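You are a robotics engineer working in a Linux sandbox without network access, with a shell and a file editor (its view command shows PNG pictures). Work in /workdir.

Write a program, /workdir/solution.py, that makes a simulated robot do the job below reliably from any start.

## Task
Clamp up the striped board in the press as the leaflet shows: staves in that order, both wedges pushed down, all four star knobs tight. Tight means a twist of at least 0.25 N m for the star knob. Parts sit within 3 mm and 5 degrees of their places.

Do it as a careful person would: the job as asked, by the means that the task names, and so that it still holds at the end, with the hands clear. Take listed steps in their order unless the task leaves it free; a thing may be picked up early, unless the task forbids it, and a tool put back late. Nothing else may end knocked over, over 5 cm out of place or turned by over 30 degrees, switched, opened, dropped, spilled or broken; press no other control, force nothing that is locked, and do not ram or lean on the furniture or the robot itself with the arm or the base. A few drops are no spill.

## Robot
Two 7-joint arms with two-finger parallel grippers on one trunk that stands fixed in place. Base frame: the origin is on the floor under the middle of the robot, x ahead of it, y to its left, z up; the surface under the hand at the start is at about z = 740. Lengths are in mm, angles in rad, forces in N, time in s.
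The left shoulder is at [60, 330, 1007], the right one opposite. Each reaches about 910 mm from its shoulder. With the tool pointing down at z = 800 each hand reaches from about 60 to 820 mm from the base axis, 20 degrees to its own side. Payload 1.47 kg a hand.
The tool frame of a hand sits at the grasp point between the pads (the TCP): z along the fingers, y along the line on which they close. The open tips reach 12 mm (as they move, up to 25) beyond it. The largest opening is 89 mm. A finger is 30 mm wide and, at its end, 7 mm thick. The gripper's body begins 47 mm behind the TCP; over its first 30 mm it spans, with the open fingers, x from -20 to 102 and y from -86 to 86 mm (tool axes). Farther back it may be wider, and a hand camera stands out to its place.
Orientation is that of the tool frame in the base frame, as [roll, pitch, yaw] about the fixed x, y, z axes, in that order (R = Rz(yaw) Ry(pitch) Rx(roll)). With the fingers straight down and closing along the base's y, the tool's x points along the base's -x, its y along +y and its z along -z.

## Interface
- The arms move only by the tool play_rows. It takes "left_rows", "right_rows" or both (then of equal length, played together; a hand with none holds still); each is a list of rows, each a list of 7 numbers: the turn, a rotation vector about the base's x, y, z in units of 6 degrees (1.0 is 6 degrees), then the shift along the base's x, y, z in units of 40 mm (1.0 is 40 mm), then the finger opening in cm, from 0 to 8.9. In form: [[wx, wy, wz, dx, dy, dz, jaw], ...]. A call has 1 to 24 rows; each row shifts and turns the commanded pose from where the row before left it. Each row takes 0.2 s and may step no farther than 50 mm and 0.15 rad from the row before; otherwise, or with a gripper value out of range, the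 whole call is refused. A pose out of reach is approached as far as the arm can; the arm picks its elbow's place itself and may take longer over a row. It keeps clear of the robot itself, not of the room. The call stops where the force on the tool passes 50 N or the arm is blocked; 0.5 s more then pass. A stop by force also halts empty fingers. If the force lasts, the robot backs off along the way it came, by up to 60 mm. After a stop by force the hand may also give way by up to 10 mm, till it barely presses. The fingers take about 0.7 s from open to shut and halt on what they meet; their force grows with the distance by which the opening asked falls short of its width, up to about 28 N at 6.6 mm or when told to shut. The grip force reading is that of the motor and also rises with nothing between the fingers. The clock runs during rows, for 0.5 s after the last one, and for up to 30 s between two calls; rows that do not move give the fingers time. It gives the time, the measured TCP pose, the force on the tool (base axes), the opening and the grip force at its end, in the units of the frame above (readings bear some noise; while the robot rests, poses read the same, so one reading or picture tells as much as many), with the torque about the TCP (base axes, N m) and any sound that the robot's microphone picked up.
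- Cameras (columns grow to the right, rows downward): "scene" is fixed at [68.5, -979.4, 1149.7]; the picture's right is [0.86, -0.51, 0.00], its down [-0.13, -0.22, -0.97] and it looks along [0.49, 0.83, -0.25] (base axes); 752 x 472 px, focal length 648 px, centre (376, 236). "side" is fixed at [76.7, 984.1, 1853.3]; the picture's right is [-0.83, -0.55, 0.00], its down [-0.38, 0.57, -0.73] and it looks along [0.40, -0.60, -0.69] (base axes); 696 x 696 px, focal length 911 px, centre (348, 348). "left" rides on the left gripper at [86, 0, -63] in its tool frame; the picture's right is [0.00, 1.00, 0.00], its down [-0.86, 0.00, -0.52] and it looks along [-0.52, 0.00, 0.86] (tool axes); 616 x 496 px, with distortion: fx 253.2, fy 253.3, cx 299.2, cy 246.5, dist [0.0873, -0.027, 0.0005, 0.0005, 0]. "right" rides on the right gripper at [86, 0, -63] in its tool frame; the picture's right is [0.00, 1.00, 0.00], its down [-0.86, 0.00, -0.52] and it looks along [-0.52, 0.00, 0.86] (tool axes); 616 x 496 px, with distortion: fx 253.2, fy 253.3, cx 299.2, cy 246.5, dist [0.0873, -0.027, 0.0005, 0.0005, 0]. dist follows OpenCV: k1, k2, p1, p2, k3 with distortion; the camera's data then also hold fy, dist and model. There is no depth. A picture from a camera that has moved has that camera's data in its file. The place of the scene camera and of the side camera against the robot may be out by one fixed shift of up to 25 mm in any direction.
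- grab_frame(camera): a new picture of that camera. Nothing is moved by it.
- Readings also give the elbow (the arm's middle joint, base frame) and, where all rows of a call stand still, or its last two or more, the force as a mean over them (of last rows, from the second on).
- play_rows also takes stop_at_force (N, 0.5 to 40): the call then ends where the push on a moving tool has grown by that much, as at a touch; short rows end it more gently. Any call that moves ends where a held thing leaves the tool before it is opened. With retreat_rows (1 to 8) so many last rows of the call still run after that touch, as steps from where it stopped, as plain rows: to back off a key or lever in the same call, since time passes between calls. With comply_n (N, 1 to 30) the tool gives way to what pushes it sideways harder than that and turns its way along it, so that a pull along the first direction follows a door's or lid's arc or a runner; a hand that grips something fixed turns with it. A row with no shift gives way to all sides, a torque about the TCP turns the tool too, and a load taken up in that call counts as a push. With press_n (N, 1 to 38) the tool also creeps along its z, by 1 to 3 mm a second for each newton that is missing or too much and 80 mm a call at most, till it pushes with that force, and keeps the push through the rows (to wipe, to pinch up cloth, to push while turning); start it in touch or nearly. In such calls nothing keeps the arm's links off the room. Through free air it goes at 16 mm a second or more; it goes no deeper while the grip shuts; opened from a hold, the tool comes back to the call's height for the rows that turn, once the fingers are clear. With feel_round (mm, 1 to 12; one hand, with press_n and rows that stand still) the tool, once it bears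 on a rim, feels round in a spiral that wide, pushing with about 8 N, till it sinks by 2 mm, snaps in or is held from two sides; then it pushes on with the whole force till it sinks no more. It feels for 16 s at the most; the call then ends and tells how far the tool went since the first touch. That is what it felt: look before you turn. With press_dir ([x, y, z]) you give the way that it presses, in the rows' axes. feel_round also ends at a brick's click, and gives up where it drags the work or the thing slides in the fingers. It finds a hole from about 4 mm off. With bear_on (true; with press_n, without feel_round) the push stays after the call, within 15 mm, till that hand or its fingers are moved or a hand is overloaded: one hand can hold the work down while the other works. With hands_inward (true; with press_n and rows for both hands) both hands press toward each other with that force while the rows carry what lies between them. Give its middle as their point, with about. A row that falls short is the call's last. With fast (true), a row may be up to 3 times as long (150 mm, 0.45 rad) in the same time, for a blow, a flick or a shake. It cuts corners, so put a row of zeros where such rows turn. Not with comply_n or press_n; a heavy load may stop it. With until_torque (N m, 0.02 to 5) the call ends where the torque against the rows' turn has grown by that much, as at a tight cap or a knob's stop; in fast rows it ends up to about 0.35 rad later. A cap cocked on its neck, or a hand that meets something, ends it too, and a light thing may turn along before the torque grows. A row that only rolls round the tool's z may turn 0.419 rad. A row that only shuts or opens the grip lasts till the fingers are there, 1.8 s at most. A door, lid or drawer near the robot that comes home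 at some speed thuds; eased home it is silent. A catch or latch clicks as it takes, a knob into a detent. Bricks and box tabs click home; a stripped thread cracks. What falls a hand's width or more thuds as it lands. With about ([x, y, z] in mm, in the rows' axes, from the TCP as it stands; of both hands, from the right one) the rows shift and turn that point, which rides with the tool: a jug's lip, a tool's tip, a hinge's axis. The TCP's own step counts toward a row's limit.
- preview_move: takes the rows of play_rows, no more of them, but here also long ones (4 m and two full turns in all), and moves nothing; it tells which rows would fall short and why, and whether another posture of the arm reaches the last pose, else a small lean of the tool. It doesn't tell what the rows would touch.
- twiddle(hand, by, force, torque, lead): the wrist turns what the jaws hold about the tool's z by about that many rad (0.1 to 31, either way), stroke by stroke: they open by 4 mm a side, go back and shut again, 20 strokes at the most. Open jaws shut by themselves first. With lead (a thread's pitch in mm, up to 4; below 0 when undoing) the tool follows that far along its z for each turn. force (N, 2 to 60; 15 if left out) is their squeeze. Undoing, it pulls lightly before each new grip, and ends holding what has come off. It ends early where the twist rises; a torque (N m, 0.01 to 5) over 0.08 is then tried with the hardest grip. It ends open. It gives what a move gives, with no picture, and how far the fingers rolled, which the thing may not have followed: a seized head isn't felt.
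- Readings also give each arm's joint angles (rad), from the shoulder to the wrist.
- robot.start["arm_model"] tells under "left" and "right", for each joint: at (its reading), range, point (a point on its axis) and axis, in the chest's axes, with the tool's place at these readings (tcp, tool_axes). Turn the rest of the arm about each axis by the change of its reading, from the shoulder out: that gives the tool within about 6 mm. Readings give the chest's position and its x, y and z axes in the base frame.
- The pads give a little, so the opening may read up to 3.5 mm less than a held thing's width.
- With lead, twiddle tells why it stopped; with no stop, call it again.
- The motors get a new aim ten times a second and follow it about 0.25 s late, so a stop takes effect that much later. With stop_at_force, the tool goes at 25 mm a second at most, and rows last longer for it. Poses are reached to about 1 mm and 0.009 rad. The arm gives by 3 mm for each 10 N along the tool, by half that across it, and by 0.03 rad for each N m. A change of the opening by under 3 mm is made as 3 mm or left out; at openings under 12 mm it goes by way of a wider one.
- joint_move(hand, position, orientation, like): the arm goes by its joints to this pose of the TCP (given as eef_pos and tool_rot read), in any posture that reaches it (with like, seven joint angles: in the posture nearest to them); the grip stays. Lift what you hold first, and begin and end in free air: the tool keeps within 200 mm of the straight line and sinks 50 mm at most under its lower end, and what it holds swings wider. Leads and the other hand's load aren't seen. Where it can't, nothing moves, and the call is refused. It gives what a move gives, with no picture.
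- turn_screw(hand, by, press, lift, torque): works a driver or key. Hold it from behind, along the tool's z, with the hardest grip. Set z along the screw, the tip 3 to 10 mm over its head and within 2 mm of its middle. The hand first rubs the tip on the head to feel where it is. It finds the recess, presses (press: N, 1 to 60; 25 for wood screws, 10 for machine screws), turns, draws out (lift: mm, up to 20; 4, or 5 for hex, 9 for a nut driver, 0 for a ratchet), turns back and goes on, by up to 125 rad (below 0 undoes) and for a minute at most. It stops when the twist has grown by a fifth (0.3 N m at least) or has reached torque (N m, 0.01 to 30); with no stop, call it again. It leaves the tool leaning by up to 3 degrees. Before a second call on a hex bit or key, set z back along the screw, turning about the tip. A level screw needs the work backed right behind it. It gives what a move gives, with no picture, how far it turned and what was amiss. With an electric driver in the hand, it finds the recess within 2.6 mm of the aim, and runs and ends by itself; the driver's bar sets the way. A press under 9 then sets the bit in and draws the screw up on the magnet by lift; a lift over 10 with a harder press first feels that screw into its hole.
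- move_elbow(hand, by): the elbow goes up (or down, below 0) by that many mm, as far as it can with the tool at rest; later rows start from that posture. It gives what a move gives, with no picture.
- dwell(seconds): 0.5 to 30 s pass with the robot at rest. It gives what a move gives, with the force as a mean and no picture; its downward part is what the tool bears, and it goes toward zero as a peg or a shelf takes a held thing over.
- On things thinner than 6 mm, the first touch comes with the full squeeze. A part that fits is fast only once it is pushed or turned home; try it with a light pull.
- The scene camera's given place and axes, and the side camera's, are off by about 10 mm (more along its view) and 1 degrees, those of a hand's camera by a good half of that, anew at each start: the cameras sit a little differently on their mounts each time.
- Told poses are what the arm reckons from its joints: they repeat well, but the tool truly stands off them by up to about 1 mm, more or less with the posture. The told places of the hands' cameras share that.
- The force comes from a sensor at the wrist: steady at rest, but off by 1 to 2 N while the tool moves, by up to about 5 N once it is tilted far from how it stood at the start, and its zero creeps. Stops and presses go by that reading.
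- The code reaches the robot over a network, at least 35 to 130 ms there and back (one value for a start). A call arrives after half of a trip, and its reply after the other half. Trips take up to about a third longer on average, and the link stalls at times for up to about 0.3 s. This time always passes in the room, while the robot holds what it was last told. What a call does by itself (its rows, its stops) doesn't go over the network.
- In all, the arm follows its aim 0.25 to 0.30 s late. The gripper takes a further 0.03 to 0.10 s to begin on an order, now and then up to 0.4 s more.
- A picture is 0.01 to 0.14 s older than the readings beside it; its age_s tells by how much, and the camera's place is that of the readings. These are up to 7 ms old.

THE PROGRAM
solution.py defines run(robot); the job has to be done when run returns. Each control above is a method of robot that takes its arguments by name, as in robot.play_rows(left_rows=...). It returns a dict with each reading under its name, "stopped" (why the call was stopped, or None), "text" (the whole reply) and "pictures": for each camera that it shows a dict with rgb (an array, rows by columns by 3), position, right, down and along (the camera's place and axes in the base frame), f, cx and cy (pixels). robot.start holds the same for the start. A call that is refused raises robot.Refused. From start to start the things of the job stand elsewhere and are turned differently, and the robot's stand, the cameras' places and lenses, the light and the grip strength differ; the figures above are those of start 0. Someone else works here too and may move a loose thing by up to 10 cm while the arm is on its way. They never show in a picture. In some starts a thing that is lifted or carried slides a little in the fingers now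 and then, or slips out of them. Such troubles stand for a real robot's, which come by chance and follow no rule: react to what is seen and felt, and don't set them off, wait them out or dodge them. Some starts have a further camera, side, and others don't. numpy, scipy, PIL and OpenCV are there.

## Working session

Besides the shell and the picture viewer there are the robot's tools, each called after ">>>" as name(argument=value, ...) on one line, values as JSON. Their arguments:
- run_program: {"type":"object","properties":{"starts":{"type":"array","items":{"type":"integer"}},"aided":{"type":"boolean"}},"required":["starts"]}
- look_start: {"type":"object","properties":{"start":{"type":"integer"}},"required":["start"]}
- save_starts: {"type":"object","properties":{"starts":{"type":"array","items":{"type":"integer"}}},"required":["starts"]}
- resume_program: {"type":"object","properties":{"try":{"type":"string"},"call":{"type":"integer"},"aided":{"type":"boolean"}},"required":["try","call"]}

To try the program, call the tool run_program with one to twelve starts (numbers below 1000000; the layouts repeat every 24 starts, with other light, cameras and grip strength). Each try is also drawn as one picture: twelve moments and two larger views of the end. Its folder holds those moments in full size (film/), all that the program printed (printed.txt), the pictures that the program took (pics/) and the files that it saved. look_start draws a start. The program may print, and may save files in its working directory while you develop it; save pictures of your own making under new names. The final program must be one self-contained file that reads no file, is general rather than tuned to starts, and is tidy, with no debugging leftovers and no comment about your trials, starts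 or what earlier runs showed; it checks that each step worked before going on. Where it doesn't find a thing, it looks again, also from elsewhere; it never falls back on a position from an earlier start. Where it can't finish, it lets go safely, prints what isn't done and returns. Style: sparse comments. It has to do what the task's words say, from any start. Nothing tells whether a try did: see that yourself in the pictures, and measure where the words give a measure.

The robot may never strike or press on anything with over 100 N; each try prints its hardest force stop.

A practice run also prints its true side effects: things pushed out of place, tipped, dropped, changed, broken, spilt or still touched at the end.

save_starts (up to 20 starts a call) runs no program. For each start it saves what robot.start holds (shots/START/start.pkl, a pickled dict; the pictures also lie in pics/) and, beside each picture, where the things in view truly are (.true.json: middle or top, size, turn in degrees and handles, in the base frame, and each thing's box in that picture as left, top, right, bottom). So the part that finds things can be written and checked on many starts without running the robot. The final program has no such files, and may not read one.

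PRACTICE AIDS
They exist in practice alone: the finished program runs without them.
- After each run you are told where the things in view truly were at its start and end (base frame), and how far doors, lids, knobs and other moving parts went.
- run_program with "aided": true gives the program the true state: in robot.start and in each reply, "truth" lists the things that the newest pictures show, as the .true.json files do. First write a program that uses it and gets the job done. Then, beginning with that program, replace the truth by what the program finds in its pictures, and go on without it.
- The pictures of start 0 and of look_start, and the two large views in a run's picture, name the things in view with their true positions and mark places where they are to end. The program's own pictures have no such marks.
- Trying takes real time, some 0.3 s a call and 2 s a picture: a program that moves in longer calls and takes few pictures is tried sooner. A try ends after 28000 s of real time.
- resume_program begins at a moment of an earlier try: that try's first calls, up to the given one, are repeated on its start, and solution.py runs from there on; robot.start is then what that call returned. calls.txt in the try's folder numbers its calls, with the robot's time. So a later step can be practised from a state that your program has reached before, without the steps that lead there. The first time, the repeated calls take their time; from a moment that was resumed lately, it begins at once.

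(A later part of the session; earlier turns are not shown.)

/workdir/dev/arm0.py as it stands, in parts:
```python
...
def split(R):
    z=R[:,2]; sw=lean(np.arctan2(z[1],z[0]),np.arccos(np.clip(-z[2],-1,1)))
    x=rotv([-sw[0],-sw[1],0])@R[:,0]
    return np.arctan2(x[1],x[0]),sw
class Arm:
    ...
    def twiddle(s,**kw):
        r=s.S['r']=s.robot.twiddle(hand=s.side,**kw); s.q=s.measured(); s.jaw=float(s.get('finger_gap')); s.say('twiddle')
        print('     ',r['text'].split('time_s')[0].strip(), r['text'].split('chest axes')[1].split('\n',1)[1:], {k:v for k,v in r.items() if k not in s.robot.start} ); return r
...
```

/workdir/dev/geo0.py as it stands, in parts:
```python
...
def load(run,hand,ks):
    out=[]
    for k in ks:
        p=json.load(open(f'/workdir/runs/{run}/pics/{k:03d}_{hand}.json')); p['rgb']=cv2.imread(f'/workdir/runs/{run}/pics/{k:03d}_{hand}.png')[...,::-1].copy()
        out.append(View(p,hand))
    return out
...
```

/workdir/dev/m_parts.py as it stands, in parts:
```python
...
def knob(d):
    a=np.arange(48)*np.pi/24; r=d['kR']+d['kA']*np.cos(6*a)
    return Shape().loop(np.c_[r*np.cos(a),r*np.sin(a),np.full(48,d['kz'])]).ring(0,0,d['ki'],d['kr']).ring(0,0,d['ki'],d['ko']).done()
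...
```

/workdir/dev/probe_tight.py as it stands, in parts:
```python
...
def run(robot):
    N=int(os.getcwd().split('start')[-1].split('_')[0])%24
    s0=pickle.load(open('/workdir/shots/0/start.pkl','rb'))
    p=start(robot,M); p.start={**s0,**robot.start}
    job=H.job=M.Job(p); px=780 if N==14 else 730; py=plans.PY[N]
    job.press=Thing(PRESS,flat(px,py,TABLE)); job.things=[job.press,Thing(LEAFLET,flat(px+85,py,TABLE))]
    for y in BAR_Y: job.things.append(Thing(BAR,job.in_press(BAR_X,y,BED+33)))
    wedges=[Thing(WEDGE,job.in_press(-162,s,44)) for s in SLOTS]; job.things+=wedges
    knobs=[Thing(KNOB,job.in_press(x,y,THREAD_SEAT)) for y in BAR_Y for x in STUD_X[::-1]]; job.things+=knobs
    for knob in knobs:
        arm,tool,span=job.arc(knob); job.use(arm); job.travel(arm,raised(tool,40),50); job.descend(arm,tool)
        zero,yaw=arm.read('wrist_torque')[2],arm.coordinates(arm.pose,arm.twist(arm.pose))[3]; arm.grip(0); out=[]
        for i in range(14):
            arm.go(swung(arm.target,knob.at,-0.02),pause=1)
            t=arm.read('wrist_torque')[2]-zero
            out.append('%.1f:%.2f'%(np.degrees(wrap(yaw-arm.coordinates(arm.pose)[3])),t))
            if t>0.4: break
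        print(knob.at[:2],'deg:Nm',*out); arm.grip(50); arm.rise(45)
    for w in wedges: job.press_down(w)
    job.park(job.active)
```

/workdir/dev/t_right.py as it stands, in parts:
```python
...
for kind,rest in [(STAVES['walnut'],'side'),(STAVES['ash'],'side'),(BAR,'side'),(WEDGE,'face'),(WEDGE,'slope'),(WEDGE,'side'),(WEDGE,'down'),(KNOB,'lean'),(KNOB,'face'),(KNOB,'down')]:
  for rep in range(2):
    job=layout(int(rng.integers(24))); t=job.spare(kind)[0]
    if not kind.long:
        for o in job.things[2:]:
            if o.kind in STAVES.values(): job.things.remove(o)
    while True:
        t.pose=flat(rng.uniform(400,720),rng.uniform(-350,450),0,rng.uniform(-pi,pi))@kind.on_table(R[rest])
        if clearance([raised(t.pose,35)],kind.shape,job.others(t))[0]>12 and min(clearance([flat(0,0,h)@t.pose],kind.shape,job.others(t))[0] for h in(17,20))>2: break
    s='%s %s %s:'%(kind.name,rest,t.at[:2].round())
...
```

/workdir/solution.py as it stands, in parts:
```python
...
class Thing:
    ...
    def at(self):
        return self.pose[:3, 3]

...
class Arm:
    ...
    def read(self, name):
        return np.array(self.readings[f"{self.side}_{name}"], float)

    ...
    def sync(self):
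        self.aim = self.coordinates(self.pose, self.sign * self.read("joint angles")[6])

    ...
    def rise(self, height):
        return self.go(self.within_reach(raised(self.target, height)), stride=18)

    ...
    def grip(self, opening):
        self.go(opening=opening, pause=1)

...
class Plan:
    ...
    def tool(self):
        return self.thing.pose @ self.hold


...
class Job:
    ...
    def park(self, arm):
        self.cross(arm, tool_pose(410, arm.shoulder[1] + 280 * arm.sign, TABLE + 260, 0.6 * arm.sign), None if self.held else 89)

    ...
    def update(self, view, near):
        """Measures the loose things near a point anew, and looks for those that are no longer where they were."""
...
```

```bash
cd /workdir; grep -l "stroke" runs/*/log.txt | tail -5; f=$(grep -l "stroke" runs/*/log.txt | tail -1); grep -n "until_torque\|stroke" $f | tail -12 | cut -c1-220; n=$(grep -n "until_torque" $f | tail -2 | head -1 | cut -d: -f1); sed -n "$((n-2)),$((n+40))p" $f | cut -c1-170
```

```text
runs/024_start239/log.txt
runs/024_start240/log.txt
runs/024_start241/log.txt
runs/029_start235/log.txt
runs/032_start318/log.txt
1429: 915 1498.8   . l 9 <746.8 148.0 834.9 y-99.8 t3.6> F [-4.   3.2 -1. ] T 0.21 -0.07 0.05 g 37.2 J0.1,1.1,0.3,0.8,-0.2,1.3,-1.4 {'fast': False, 'until_torque': np.float64(0.132)} 
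1431: 916 1500.2 stroke 2.97 0.06 72.63
1435: 920 1507.0   . l 24 <745.7 144.6 834.0 y51.9 t3.9> F [-1.9  0.  -1.4] T 0.10 -0.04 -0.12 g 37.2 J0.4,1.1,-0.2,0.8,0.1,1.2,1.2 {'fast': False, 'until_torque': np.float64(0.132)} stopped in row 4 (left hand): the tor
1443: 927 1513.6 stroke 0.52 0.23 72.52
1453: 933 1528.5   . l 24 <549.3 145.3 835.1 y-5.3 t0.5> F [-5.7  0.5  0.3] T 0.01 -0.01 0.08 g 36.7 J0.4,0.3,-0.0,2.0,0.0,0.8,0.3 {'fast': False, 'until_torque': np.float64(0.27)} 
1454: 934 1535.2   . l 24 <549.8 145.3 834.3 y-124.9 t0.4> F [-2.7 -0.2 -1.3] T 0.17 0.11 0.24 g 36.5 J0.1,0.4,0.3,2.0,-0.2,0.8,-1.7 {'fast': False, 'until_torque': np.float64(0.27)} 
1455: 935 1537.1   . l 6 <549.8 145.5 834.1 y-154.8 t0.2> F [-6.1  1.  -1.4] T 0.22 -0.01 0.41 g 36.5 J0.0,0.4,0.4,2.0,-0.2,0.8,-2.2 {'fast': False, 'until_torque': np.float64(0.27)} 
1457: 936 1538.6 stroke 4.71 0.42 72.86
1461: 940 1545.9   . l 24 <549.8 145.6 833.5 y113.7 t0.5> F [-0.8 -2.4 -1. ] T 0.36 -0.49 -0.17 g 36.0 J0.7,0.4,-0.3,2.0,0.2,0.8,2.2 {'fast': False, 'until_torque': np.float64(0.27)} stopped in row 2 (left hand): the tor
1469: 947 1552.2 stroke 0.22 0.49 72.82
1481: 955 1563.7   . l 24 <747.3 144.3 834.4 y118.8 t0.1> F [ 0.5 -0.7 -1.1] T -0.12 0.04 -0.29 g 36.0 J0.4,1.1,-0.3,0.7,0.3,1.3,2.3 {'fast': False, 'until_torque': np.float64(0.27)} stopped in row 2 (left hand): the tor
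1484: 957 1565.6 stroke 0.05 0.61 72.69
 938 1542.8   . l 1 <551.0 145.9 833.8 y114.4 t0.3> F [ 0.1 -0.1 -0.5] T 0.03 0.00 -0.01 g 50.4 J0.7,0.4,-0.3,2.0,0.2,0.8,2.2  
 939 1545.0   . l 1 <549.7 145.6 833.6 y114.4 t0.4> F [-3.6 -1.5 -1.1] T 0.16 -0.47 -0.01 g 36.0 J0.7,0.4,-0.3,2.0,0.2,0.8,2.2  
 940 1545.9   . l 24 <549.8 145.6 833.5 y113.7 t0.5> F [-0.8 -2.4 -1. ] T 0.36 -0.49 -0.17 g 36.0 J0.7,0.4,-0.3,2.0,0.2,0.8,2.2 {'fast': False, 'until_torque': np.float64
 941 1546.8   . l 1 <549.8 145.6 833.5 y112.9 t0.5> F [-4.1 -1.   0.8] T 0.13 -0.03 0.25 g 36.0 J0.7,0.4,-0.3,2.0,0.2,0.8,2.2  
 942 1547.6   . l 1 <549.8 145.6 833.4 y111.0 t0.5> F [ 1.9 -1.1 -1.4] T 0.00 0.26 0.41 g 36.0 J0.7,0.4,-0.3,2.0,0.2,0.8,2.2  
 943 1548.5   . l 1 <549.8 145.6 833.3 y108.8 t0.5> F [-1.5 -0.7  0.5] T 0.12 0.39 0.25 g 36.5 J0.7,0.4,-0.3,2.0,0.2,0.8,2.2  
 944 1549.3   . l 1 <549.8 145.6 833.3 y106.6 t0.5> F [-3.6 -0.7  0.4] T 0.26 -0.31 0.31 g 36.5 J0.7,0.4,-0.3,2.0,0.1,0.8,2.1  
 945 1550.3   . l 1 <549.8 145.6 833.2 y104.6 t0.5> F [-0.6 -1.  -1.2] T 0.08 -0.53 0.42 g 36.5 J0.7,0.4,-0.3,2.0,0.1,0.8,2.1  
 946 1551.1   . l 1 <549.8 145.6 833.1 y102.8 t0.3> F [ 2.3 -2.8 -1. ] T -0.03 -0.35 0.48 g 36.5 J0.6,0.4,-0.3,2.0,0.1,0.8,2.1  
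 947 1552.2   . l 1 <549.6 146.1 833.8 y102.2 t0.3> F [-0.3 -0.9 -1. ] T 0.15 -0.04 -0.01 g 50.4 J0.6,0.4,-0.3,2.0,0.1,0.8,2.0  
 947 1552.2 stroke 0.22 0.49 72.82
 948 1553.6   . l 3 <549.5 145.9 879.1 y102.2 t0.3> F [-0.2 -0.4 -0.9] T 0.08 -0.03 -0.01 g 50.4 J0.7,0.3,-0.3,2.0,0.1,0.9,2.1  
 948 1553.6 STEP 25 tighten the back knob
 948 1553.6 arc left 4.71 <746.5 144.6 833.9 y119.9 t0.0>
 948 1553.6 travel left 878.50 0 <746.5 144.6 873.9 y119.9 t0.0>
 949 1556.6   . l 7 <747.4 144.0 874.7 y120.2 t0.3> F [ 0.  -0.6 -0.8] T 0.10 0.00 -0.01 g 50.4 J0.4,1.1,-0.3,0.6,0.3,1.4,2.3  
 950 1557.7   . l 1 <746.9 144.3 864.8 y120.2 t0.2> F [-0.3 -0.8 -0.7] T 0.13 -0.04 -0.01 g 50.4 J0.4,1.1,-0.3,0.6,0.3,1.4,2.3  
 951 1558.6   . l 1 <747.0 144.4 863.6 y120.2 t0.2> F [-0.3 -0.6 -0.9] T 0.11 -0.05 -0.01 g 50.4 J0.4,1.1,-0.3,0.7,0.3,1.4,2.3  
 952 1559.6   . l 1 <747.5 144.4 863.7 y119.7 t0.3> F [ 0.1 -0.3 -1.2] T 0.06 0.02 -0.01 g 50.4 J0.4,1.1,-0.3,0.6,0.3,1.4,2.3  
 952 1559.6 settle [ 0.2 -0.3 -0.2] [-0.4 -0.1  0.6]
 953 1561.5   . l 6 <747.9 145.0 833.9 y119.7 t0.3> F [-0.2 -0.6 -1.1] T 0.11 -0.03 -0.01 g 50.4 J0.4,1.1,-0.3,0.7,0.3,1.4,2.3 {'stop_at_force': 6} 
 954 1562.8   . l 1 <747.3 144.5 834.4 y119.7 t0.4> F [-5.3 -1.3  0.7] T 0.38 -0.53 -0.16 g 36.5 J0.4,1.1,-0.3,0.7,0.3,1.4,2.3  
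 955 1563.7   . l 24 <747.3 144.3 834.4 y118.8 t0.1> F [ 0.5 -0.7 -1.1] T -0.12 0.04 -0.29 g 36.0 J0.4,1.1,-0.3,0.7,0.3,1.3,2.3 {'fast': False, 'until_torque': np.float64
 956 1564.5   . l 1 <747.3 144.3 834.4 y118.4 t0.1> F [ 1.5 -1.7 -1. ] T 0.04 -0.06 0.60 g 36.0 J0.4,1.1,-0.3,0.7,0.3,1.3,2.2  
 957 1565.6   . l 1 <747.3 144.3 834.4 y117.3 t0.1> F [-0.3 -0.7 -1.1] T 0.11 -0.04 0.00 g 50.4 J0.4,1.1,-0.3,0.7,0.3,1.3,2.2  
 957 1565.6 stroke 0.05 0.61 72.69
 958 1566.9   . l 3 <741.8 146.1 878.6 y117.4 t0.2> F [-0.3 -0.4 -1.2] T 0.08 -0.04 -0.01 g 50.4 J0.4,1.1,-0.3,0.7,0.3,1.4,2.2  
 958 1566.9 STEP 26 push the wedges down again
 958 1566.9 travel left 879.40 0 <572.0 8.2 857.5 y-0.2 t0.0>
 959 1571.7   . l 18 <571.7 8.4 857.6 y0.3 t0.4> F [-0.4 -0.3 -1.3] T 0.06 -0.06 -0.01 g 0.0 J0.5,0.6,0.1,1.6,-0.1,1.0,0.6  
 960 1572.5   . l 1 <572.8 8.8 854.1 y0.4 t0.4> F [ 0.  -0.4 -1.3] T 0.08 0.00 0.00 g 0.0 J0.5,0.6,0.1,1.6,-0.1,1.0,0.6  
 961 1573.4   . l 1 <572.7 8.3 854.3 y-0.1 t0.4> F [-0.5 -0.4 -1.4] T 0.08 -0.05 -0.01 g 0.0 J0.5,0.6,0.1,1.6,-0.0,1.0,0.6  
 961 1573.4 settle [-0.2  0.1 -0.2] [ 0.1 -0.6  0.4]
 962 1576.0   . l 12 <572.5 8.0 836.2 y-0.1 t0.3> F [-0.2 -0.5 -0.5] T 0.06 -0.04 0.00 g 0.0 J0.5,0.6,0.1,1.6,-0.0,0.9,0.6 {'stop_at_force': 3} stopped in row 10 (left ha
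 962 1576.0 touch 3.70 [-0.2 -0.5 -0.5]
 963 1580.4   . l 24 <572.2 7.4 835.5 y-0.1 t0.3> F [-0.8 -0.2  0.4] T 0.04 0.00 0.00 g 0.0 J0.5,0.6,0.1,1.6,-0.0,0.9,0.6 {'stop_at_force': 30} stopped in row 19 (left ha
 963 1580.4 pressed 3.00 [-0.8 -0.2  0.4]
 964 1581.4   . l 2 <572.3 8.2 865.4 y-0.1 t0.2> F [ 0.  -0.3 -1.4] T 0.07 0.01 0.00 g 0.0 J0.5,0.6,0.1,1.6,-0.0,1.0,0.6  
 964 1581.4 travel left 865.50 0 <572.3 92.2 857.5 y-0.2 t0.0>
 965 1583.2   . l 5 <573.8 93.2 856.7 y-0.1 t0.3> F [-0.3 -0.4 -1.4] T 0.06 -0.04 -0.01 g 0.0 J0.4,0.4,0.0,1.8,-0.0,0.9,0.4  
 966 1584.1   . l 1 <573.1 92.4 854.0 y-0.1 t0.3> F [-0.1 -0.6 -1.2] T 0.11 -0.01 -0.01 g 0.0 J0.4,0.4,0.0,1.8,-0.0,0.9,0.4  
 966 1584.1 settle [-0.1  0.2 -0.5] [ 0.1 -0.6 -0.2]
 967 1586.8   . l 12 <573.3 92.8 835.8 y-0.1 t0.2> F [-0.6 -0.7 -1.2] T 0.11 -0.06 -0.01 g 0.0 J0.4,0.5,0.0,1.8,-0.0,0.9,0.4 {'stop_at_force': 3} stopped in row 10 (left 
```

```bash
cd /workdir; cat dev/harness.py | head -60; python - <<'EOF'
import json,glob
f=sorted(glob.glob('shots/0/pics/*side.true.json')+glob.glob('shots/0/pics/*scene.true.json'))[0]
d=json.load(open(f)); print(json.dumps(d)[:200]); 
L=d if isinstance(d,list) else d.get('things',d)
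print([t for t in L if 'knob' in json.dumps(t)][:1])
EOF
```

```text
import sys,os,glob,pickle,builtins,time,json,traceback,cv2,numpy as np
from scipy.spatial.transform import Rotation
import warnings; warnings.filterwarnings('ignore',message='Gimbal')
np.set_printoptions(precision=1,suppress=True,linewidth=220)
class H: drop=None; job=None; limit=1e9; J=False; f=None; t=0; n=0; truth={}; nview=0; M=None
def fmt(a):
    if isinstance(a,np.ndarray) and a.shape==(4,4):
        if a[2,2]<-0.2 and a[2,3]>700:
            y,s=H.M.yaw_and_swing(a); return '<%.1f %.1f %.1f y%.1f t%.1f>'%(*a[:3,3],np.degrees(y),np.degrees(np.linalg.norm(s)))
        return '<%.1f %.1f %.1f | %.1f %.1f %.1f>'%(*a[:3,3],*Rotation.from_matrix(a[:3,:3]).as_euler('xyz',degrees=True))
    if isinstance(a,(float,np.floating)): return '%.2f'%a
    return str(a)
def note(tag,*a):
    if H.f is None: return
    if tag=='view':
        v,job=a; im=cv2.resize(v.image.clip(0,255).astype(np.uint8)[...,::-1],None,fx=1.5,fy=1.5,interpolation=cv2.INTER_CUBIC)
        for t in job.things:
            X,uv,_,_=H.M.edge_points(t.kind.shape,v,np.linalg.inv(v.pose)@t.pose,[o for o in job.things if o is not t])
            for p in uv: cv2.circle(im,(int(((p[0]+.5)*1.5-.5)*16),int(((p[1]+.5)*1.5-.5)*16)),12,(255,0,255),-1,cv2.LINE_AA,4)
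        cv2.imwrite('v%04d.jpg'%H.n,im); a=('v%04d.jpg'%H.n,)
    print('%4d %6.1f'%(H.n,H.t),tag,*map(fmt,a),file=H.f,flush=True)
builtins.note=note
class Proxy:
    def __init__(s,r): s.r=r; s.start=r.start; s.Refused=r.Refused
    def __getattr__(s,name):
        def call(**kw):
            if H.n>H.limit: raise RuntimeError('step too long')
            key=[k for k in kw if 'rows' in k]
            if H.drop is not None and name=='play_rows' and H.job.held and len(kw[key[0]])>=6 and 'stop_at_force' not in kw:
                rows=kw[key[0]]; k=int(H.drop*len(rows)); H.drop=None
                k=min(k,22); rows=[r[:6]+[8.9 if i>=k else r[6]] for i,r in enumerate((rows+[[0]*7]*2)[:k+2])]
                note('FORCED DROP',k); s.r.play_rows(**{key[0]:rows}); H.n+=1
                r=dict(call(**{key[0]:[[0]*7]})); r['stopped']='held thing left the tool'; return r
            try: r=getattr(s.r,name)(**kw)
            except s.Refused as e: note('REFUSED',name,str(e)[:90]); raise
            H.n+=1; H.t=r.get('time_s',H.t)
            for t in r.get('truth') or []: pass
            if name=='grab_frame':
                H.truth=r.get('truth') or []; print('%4d %6.1f   . grab'%(H.n,H.t),kw['camera'],file=H.f,flush=True)
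                p=r['pictures'][kw['camera']]; pickle.dump(({k:v for k,v in p.items() if k!='rgb'},H.last,H.truth),open('g%04d.pkl'%H.n,'wb')); cv2.imwrite('g%04d.png'%H.n,p['rgb'][...,::-1])
            else:
                H.last={k:v for k,v in r.items() if k not in('pictures','text','truth')}
                h='left' if 'left_rows' in kw or kw.get('hand')=='left' else 'right'; T=np.eye(4); T[:3,:3]=Rotation.from_euler('xyz',r[h+'_tool_rot']).as_matrix(); T[:3,3]=r[h+'_eef_pos']
                extra=[l for l in r['text'].split('\n') if any(w in l for w in('sound','heard','short','microphone'))]
                print('%4d %6.1f   .'%(H.n,H.t),h[0],len(kw.get(h+'_rows',[])),fmt(T),'F',np.array(r[h+'_contact_force']),'T %.2f %.2f %.2f'%tuple(r[h+'_wrist_torque']),'g',r[h+'_finger_gap'],'J'+','.join('%.1f'%q for q in r[h+'_joint angles']) if H.J else '',{k:v for k,v in kw.items() if 'rows' not in k and k not in('position','like','orientation')} or '',r['stopped'] or '',*extra,file=H.f,flush=True)
            return r
        return call
def save(job,k):
    names={t.kind:t.kind.name for t in job.things}
    pickle.dump(dict(things=[(t.kind.name,t.pose,t.loose) for t in job.things],table=job.table,packed=job.packed,knobs={s:job.things.index(t) for s,t in job.knobs.items()},eyes=[vars(a.eye) for a in (job.left,job.right)],aims=[(a.aim,a.opening) for a in (job.left,job.right)],bias=[a.bias for a in (job.left,job.right)],active=job.active and job.active.side,n=H.n,k=k),open('state%02d.pkl'%k,'wb'))
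def restore(job,path):
    M=H.M; s=pickle.load(open(path,'rb')); K={k.name:k for k in [*M.STOCK,M.HOLDER,M.PRESS,M.LEAFLET]}
    for n,p,l in s['things']: job.things.append(M.Thing(K[n],p)); job.things[-1].loose=l
    job.press=job.things[0]; job.table=s['table']; job.packed=s['packed']; job.knobs={k:job.things[i] for k,i in s.get('knobs',{}).items()}; H.n=s['n']
    for a,e,(aim,o) in zip(job.arms,s['eyes'],s['aims']): vars(a.eye).update(e); a.aim=aim; a.opening=o
    for a,b in zip(job.arms,s.get('bias',[])): a.bias=b
    job.active={'left':job.left,'right':job.right}.get(s['active']); return s['k']
def start(robot,M):
    H.M=M; H.f=open('log.txt','w'); return Proxy(robot)
{"time_s": 0.0, "things": [{"name": "walnut stave", "centre": [709.0, 430.0, 751.0], "size": [220.0, 18.0, 22.0], "yaw": -97.0, "tilt": 0, "foot_top_z": [740.0, 762.0], "box": [288, 221, 323, 248]}, {
[{'name': 'star knob', 'centre': [677.0, -230.0, 771.0], 'size': [38.0, 38.0, 22.0], 'yaw': -93.0, 'tilt': 0, 'foot_top_z': [760.0, 782.0], 'box': [451, 300, 476, 319]}]
```

```bash
cd /workdir; python - <<'EOF'
s=open('dev/probe_tight.py').read()
i=s.index("        zero,yaw=")
s=s[:i]+'''        for rep in range(2):
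            r=p.twiddle(hand=arm.side,by=0.8,force=60,torque=TORQUE); job.readings.update(r)
            print(knob.at[:2],'tilt %.0f'%np.degrees(np.arccos(-tool[2,2])),[l[:220] for l in r['text'].split('\\n') if not l.startswith(('left_','right_','chest','time_s'))])
        arm.sync(); arm.grip(50); arm.rise(45)
    job.park(job.active)
TORQUE=0.3
'''
open('dev/probe_twiddle.py','w').write(s)
EOF
cp dev/probe_twiddle.py solution.py
```

```text
(no output)
```

>>> resume_program(try="055_start415", call=926)

```text
start 415: the program ran to its end; ended at 1697 s after 37 calls; force stops 0; side effects: none; picture: runs/058_start415/film.png
truly, at the start (base frame, mm): walnut stave middle [759.0, 337.0, 751.0], turned -89.0 degrees; ash stave middle [857.0, 372.0, 751.0], turned -76.0 degrees; padauk stave middle [558.0, 336.0, 751.0], turned -88.0 degrees; walnut stave middle [716.0, 334.0, 751.0], turned -90.0 degrees; padauk stave middle [412.0, 280.0, 751.0], turned -68.0 degrees; ash stave middle [608.0, 338.0, 751.0], turned -92.0 degrees; walnut stave middle [373.0, 42.0, 751.0], turned -107.0 degrees; yellow wedge middle [520.0, -255.0, 765.0], turned -5.0 degrees; blue clamping bar middle [691.0, -143.0, 751.0], turned -84.0 degrees; yellow wedge middle [547.0, -432.0, 765.0], turned 71.0 degrees; blue clamping bar middle [425.0, -231.0, 751.0], turned 165.0 degrees; star knob middle [685.0, -222.0, 771.0], turned -87.0 degrees; star knob middle [689.0, -292.0, 771.0], turned -87.0 degrees; star knob middle [755.0, -218.0, 771.0], turned -87.0 degrees; star knob middle [759.0, -288.0, 771.0], turned -87.0 degrees; cell cover middle [440.0, -860.0, 751.0], turned -90.0 degrees
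truly, at the end (base frame, mm): walnut stave middle [657.0, 48.0, 769.0], turned -90.0 degrees; ash stave middle [617.0, 50.0, 769.0], turned 90.0 degrees; padauk stave middle [674.0, 50.0, 769.0], turned -90.0 degrees; walnut stave middle [721.0, 50.0, 769.0], turned -90.0 degrees; padauk stave middle [640.0, 50.0, 769.0], turned -90.0 degrees; ash stave middle [697.0, 50.0, 769.0], turned -90.0 degrees; walnut stave middle [593.0, 51.0, 769.0], turned -90.0 degrees; yellow wedge middle [568.0, 8.0, 784.0], turned -90.0 degrees; blue clamping bar middle [647.0, -44.0, 791.0], turned -90.0 degrees; yellow wedge middle [568.0, 93.0, 784.0], turned -90.0 degrees; blue clamping bar middle [648.0, 145.0, 791.0], turned -90.0 degrees; star knob middle [745.0, 145.0, 813.0], turned -120.0 degrees; star knob middle [549.0, 145.0, 813.0], turned 87.0 degrees; star knob middle [745.0, -45.0, 813.0], turned -166.0 degrees; star knob middle [549.0, -45.0, 813.0], turned 69.0 degrees; cell cover middle [440.0, -860.0, 751.0], turned -90.0 degrees
[549. -45.] tilt 0 ['fingers rolled: 0.017', 'strokes: 2', 'stopped: the twist at the wrist rose to the torque asked for']
[549. -45.] tilt 0 ['fingers rolled: 0.0', 'strokes: 2', 'stopped: the twist at the wrist rose to the torque asked for']
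[745. -45.] tilt 12 ['fingers rolled: 0.314', 'strokes: 2', 'stopped: the twist at the wrist rose to the torque asked for']
[745. -45.] tilt 12 ['fingers rolled: 0.0', 'strokes: 2', 'stopped: the twist at the wrist rose to the torque asked for']
[549. 145.] tilt 0 ['fingers rolled: 0.297', 'strokes: 2', 'stopped: the twist at the wrist rose to the torque asked for']
[549. 145.] tilt 0 ['fingers rolled: 0.017', 'strokes: 2', 'stopped: the twist at the wrist rose to the torque asked for']
[745. 145.] tilt 0 ['fingers rolled: 0.0', 'strokes: 2', 'stopped: the twist at the wrist rose to the torque asked for']
[745. 145.] tilt 0 ['fingers rolled: 0.017', 'strokes: 2', 'stopped: the twist at the wrist rose to the torque asked for']
```

```bash
cd /workdir; cp tmp/solution_v6.py solution.py
```

```text
(no output)
```

```bash
cd /workdir; sed 's/^TORQUE=0.3/TORQUE=0.4/' dev/probe_twiddle.py > solution.py
```

```text
(no output)
```

>>> resume_program(try="055_start420", call=1100)

```text
start 420: the program ran to its end; ended at 1905 s after 44 calls; force stops 0; side effects: none; picture: runs/059_start420/film.png
truly, at the start (base frame, mm): walnut stave middle [622.0, 154.0, 751.0], turned 2.0 degrees; ash stave middle [838.0, 355.0, 751.0], turned 17.0 degrees; padauk stave middle [357.0, 313.0, 751.0], turned 174.0 degrees; walnut stave middle [665.0, 324.0, 751.0], turned -86.0 degrees; padauk stave middle [380.0, 117.0, 751.0], turned -103.0 degrees; ash stave middle [608.0, 315.0, 751.0], turned -91.0 degrees; walnut stave middle [411.0, -408.0, 751.0], turned -84.0 degrees; yellow wedge middle [465.0, -126.0, 765.0], turned -45.0 degrees; blue clamping bar middle [637.0, -195.0, 751.0], turned -84.0 degrees; yellow wedge middle [352.0, -104.0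, 765.0], turned 47.0 degrees; blue clamping bar middle [698.0, -275.0, 751.0], turned -97.0 degrees; star knob middle [732.0, -373.0, 771.0], turned -76.0 degrees; star knob middle [750.0, -440.0, 771.0], turned -76.0 degrees; star knob middle [800.0, -355.0, 771.0], turned -76.0 degrees; star knob middle [818.0, -423.0, 771.0], turned -76.0 degrees; knob holder middle [729.0, -410.0, 755.0], turned -76.0 degrees
truly, at the end (base frame, mm): walnut stave middle [593.0, 0.0, 769.0], turned -90.0 degrees; ash stave middle [617.0, -1.0, 769.0], turned -90.0 degrees; padauk stave middle [640.0, -1.0, 769.0], turned 90.0 degrees; walnut stave middle [721.0, -1.0, 769.0], turned 90.0 degrees; padauk stave middle [674.0, -1.0, 769.0], turned -90.0 degrees; ash stave middle [697.0, -1.0, 769.0], turned -90.0 degrees; walnut stave middle [657.0, 0.0, 769.0], turned 90.0 degrees; yellow wedge middle [568.0, -42.0, 784.0], turned -90.0 degrees; blue clamping bar middle [648.0, 95.0, 791.0], turned -90.0 degrees; yellow wedge middle [568.0, 43.0, 784.0], turned -90.0 degrees; blue clamping bar middle [648.0, -95.0, 791.0], turned -90.0 degrees; star knob middle [745.0, 95.0, 813.0], turned -132.0 degrees; star knob middle [549.0, -95.0, 813.0], turned 7.0 degrees; star knob middle [745.0, -95.0, 813.0], turned -46.0 degrees; star knob middle [549.0, 95.0, 813.0], turned 82.0 degrees; cell cover middle [440.0, -910.0, 751.0], turned -90.0 degrees
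[549. -95.] tilt 0 ['fingers rolled: 0.017', 'strokes: 2', 'stopped: the twist at the wrist rose to the torque asked for']
[549. -95.] tilt 0 ['fingers rolled: 0.803', 'strokes: 1']
[745. -95.] tilt 12 ['fingers rolled: 0.017', 'strokes: 2', 'stopped: the twist at the wrist rose to the torque asked for']
[745. -95.] tilt 12 ['fingers rolled: 0.803', 'strokes: 1']
[549.  95.] tilt 0 ['fingers rolled: 0.279', 'strokes: 2', 'stopped: the twist at the wrist rose to the torque asked for']
[549.  95.] tilt 0 ['fingers rolled: 0.017', 'strokes: 2', 'stopped: the twist at the wrist rose to the torque asked for']
[745.  95.] tilt 12 ['fingers rolled: 0.332', 'strokes: 2', 'stopped: the twist at the wrist rose to the torque asked for']
[745.  95.] tilt 12 ['fingers rolled: 0.803', 'strokes: 1']
```

```bash
cd /workdir; cp tmp/solution_v6.py solution.py; cmp solution.py runs/055_start423/solution.py && cmp solution.py runs/054_start400/solution.py && echo "final = tested"; grep -nE "open\(|note\(|truth|pickle|/workdir|imwrite" solution.py; for d in runs/054_* runs/055_*; do grep -v "clamped up" $d/printed.txt | sed "s|^|${d##*start} |"; done
```

```text
final = tested
401 lay stave 7 (walnut): the walnut slipped out
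405 lay stave 1 (walnut): the walnut slipped out
405 lay stave 5 (padauk): the padauk slipped out
408 lay stave 5 (padauk): the padauk slipped out
408 lay stave 6 (ash): the ash slipped out
408 set a wedge: the wedge slipped out
408 set a wedge: the fingers did not close on the wedge
409 lay stave 3 (padauk): the fingers did not close on the padauk
411 lay stave 5 (padauk): the fingers met something on their way down
414 lay stave 3 (padauk): the padauk slipped out
415 lay stave 1 (walnut): the fingers did not close on the walnut
415 put on a back knob: the knob cannot be set in its place as it is held
417 lay stave 1 (walnut): the fingers did not close on the walnut
417 lay stave 1 (walnut): the walnut is not in its place
418 lay stave 7 (walnut): the walnut cannot be set in its place as it is held
420 put on a front knob: the knob slipped out
422 lay stave 6 (ash): the ash slipped out
```

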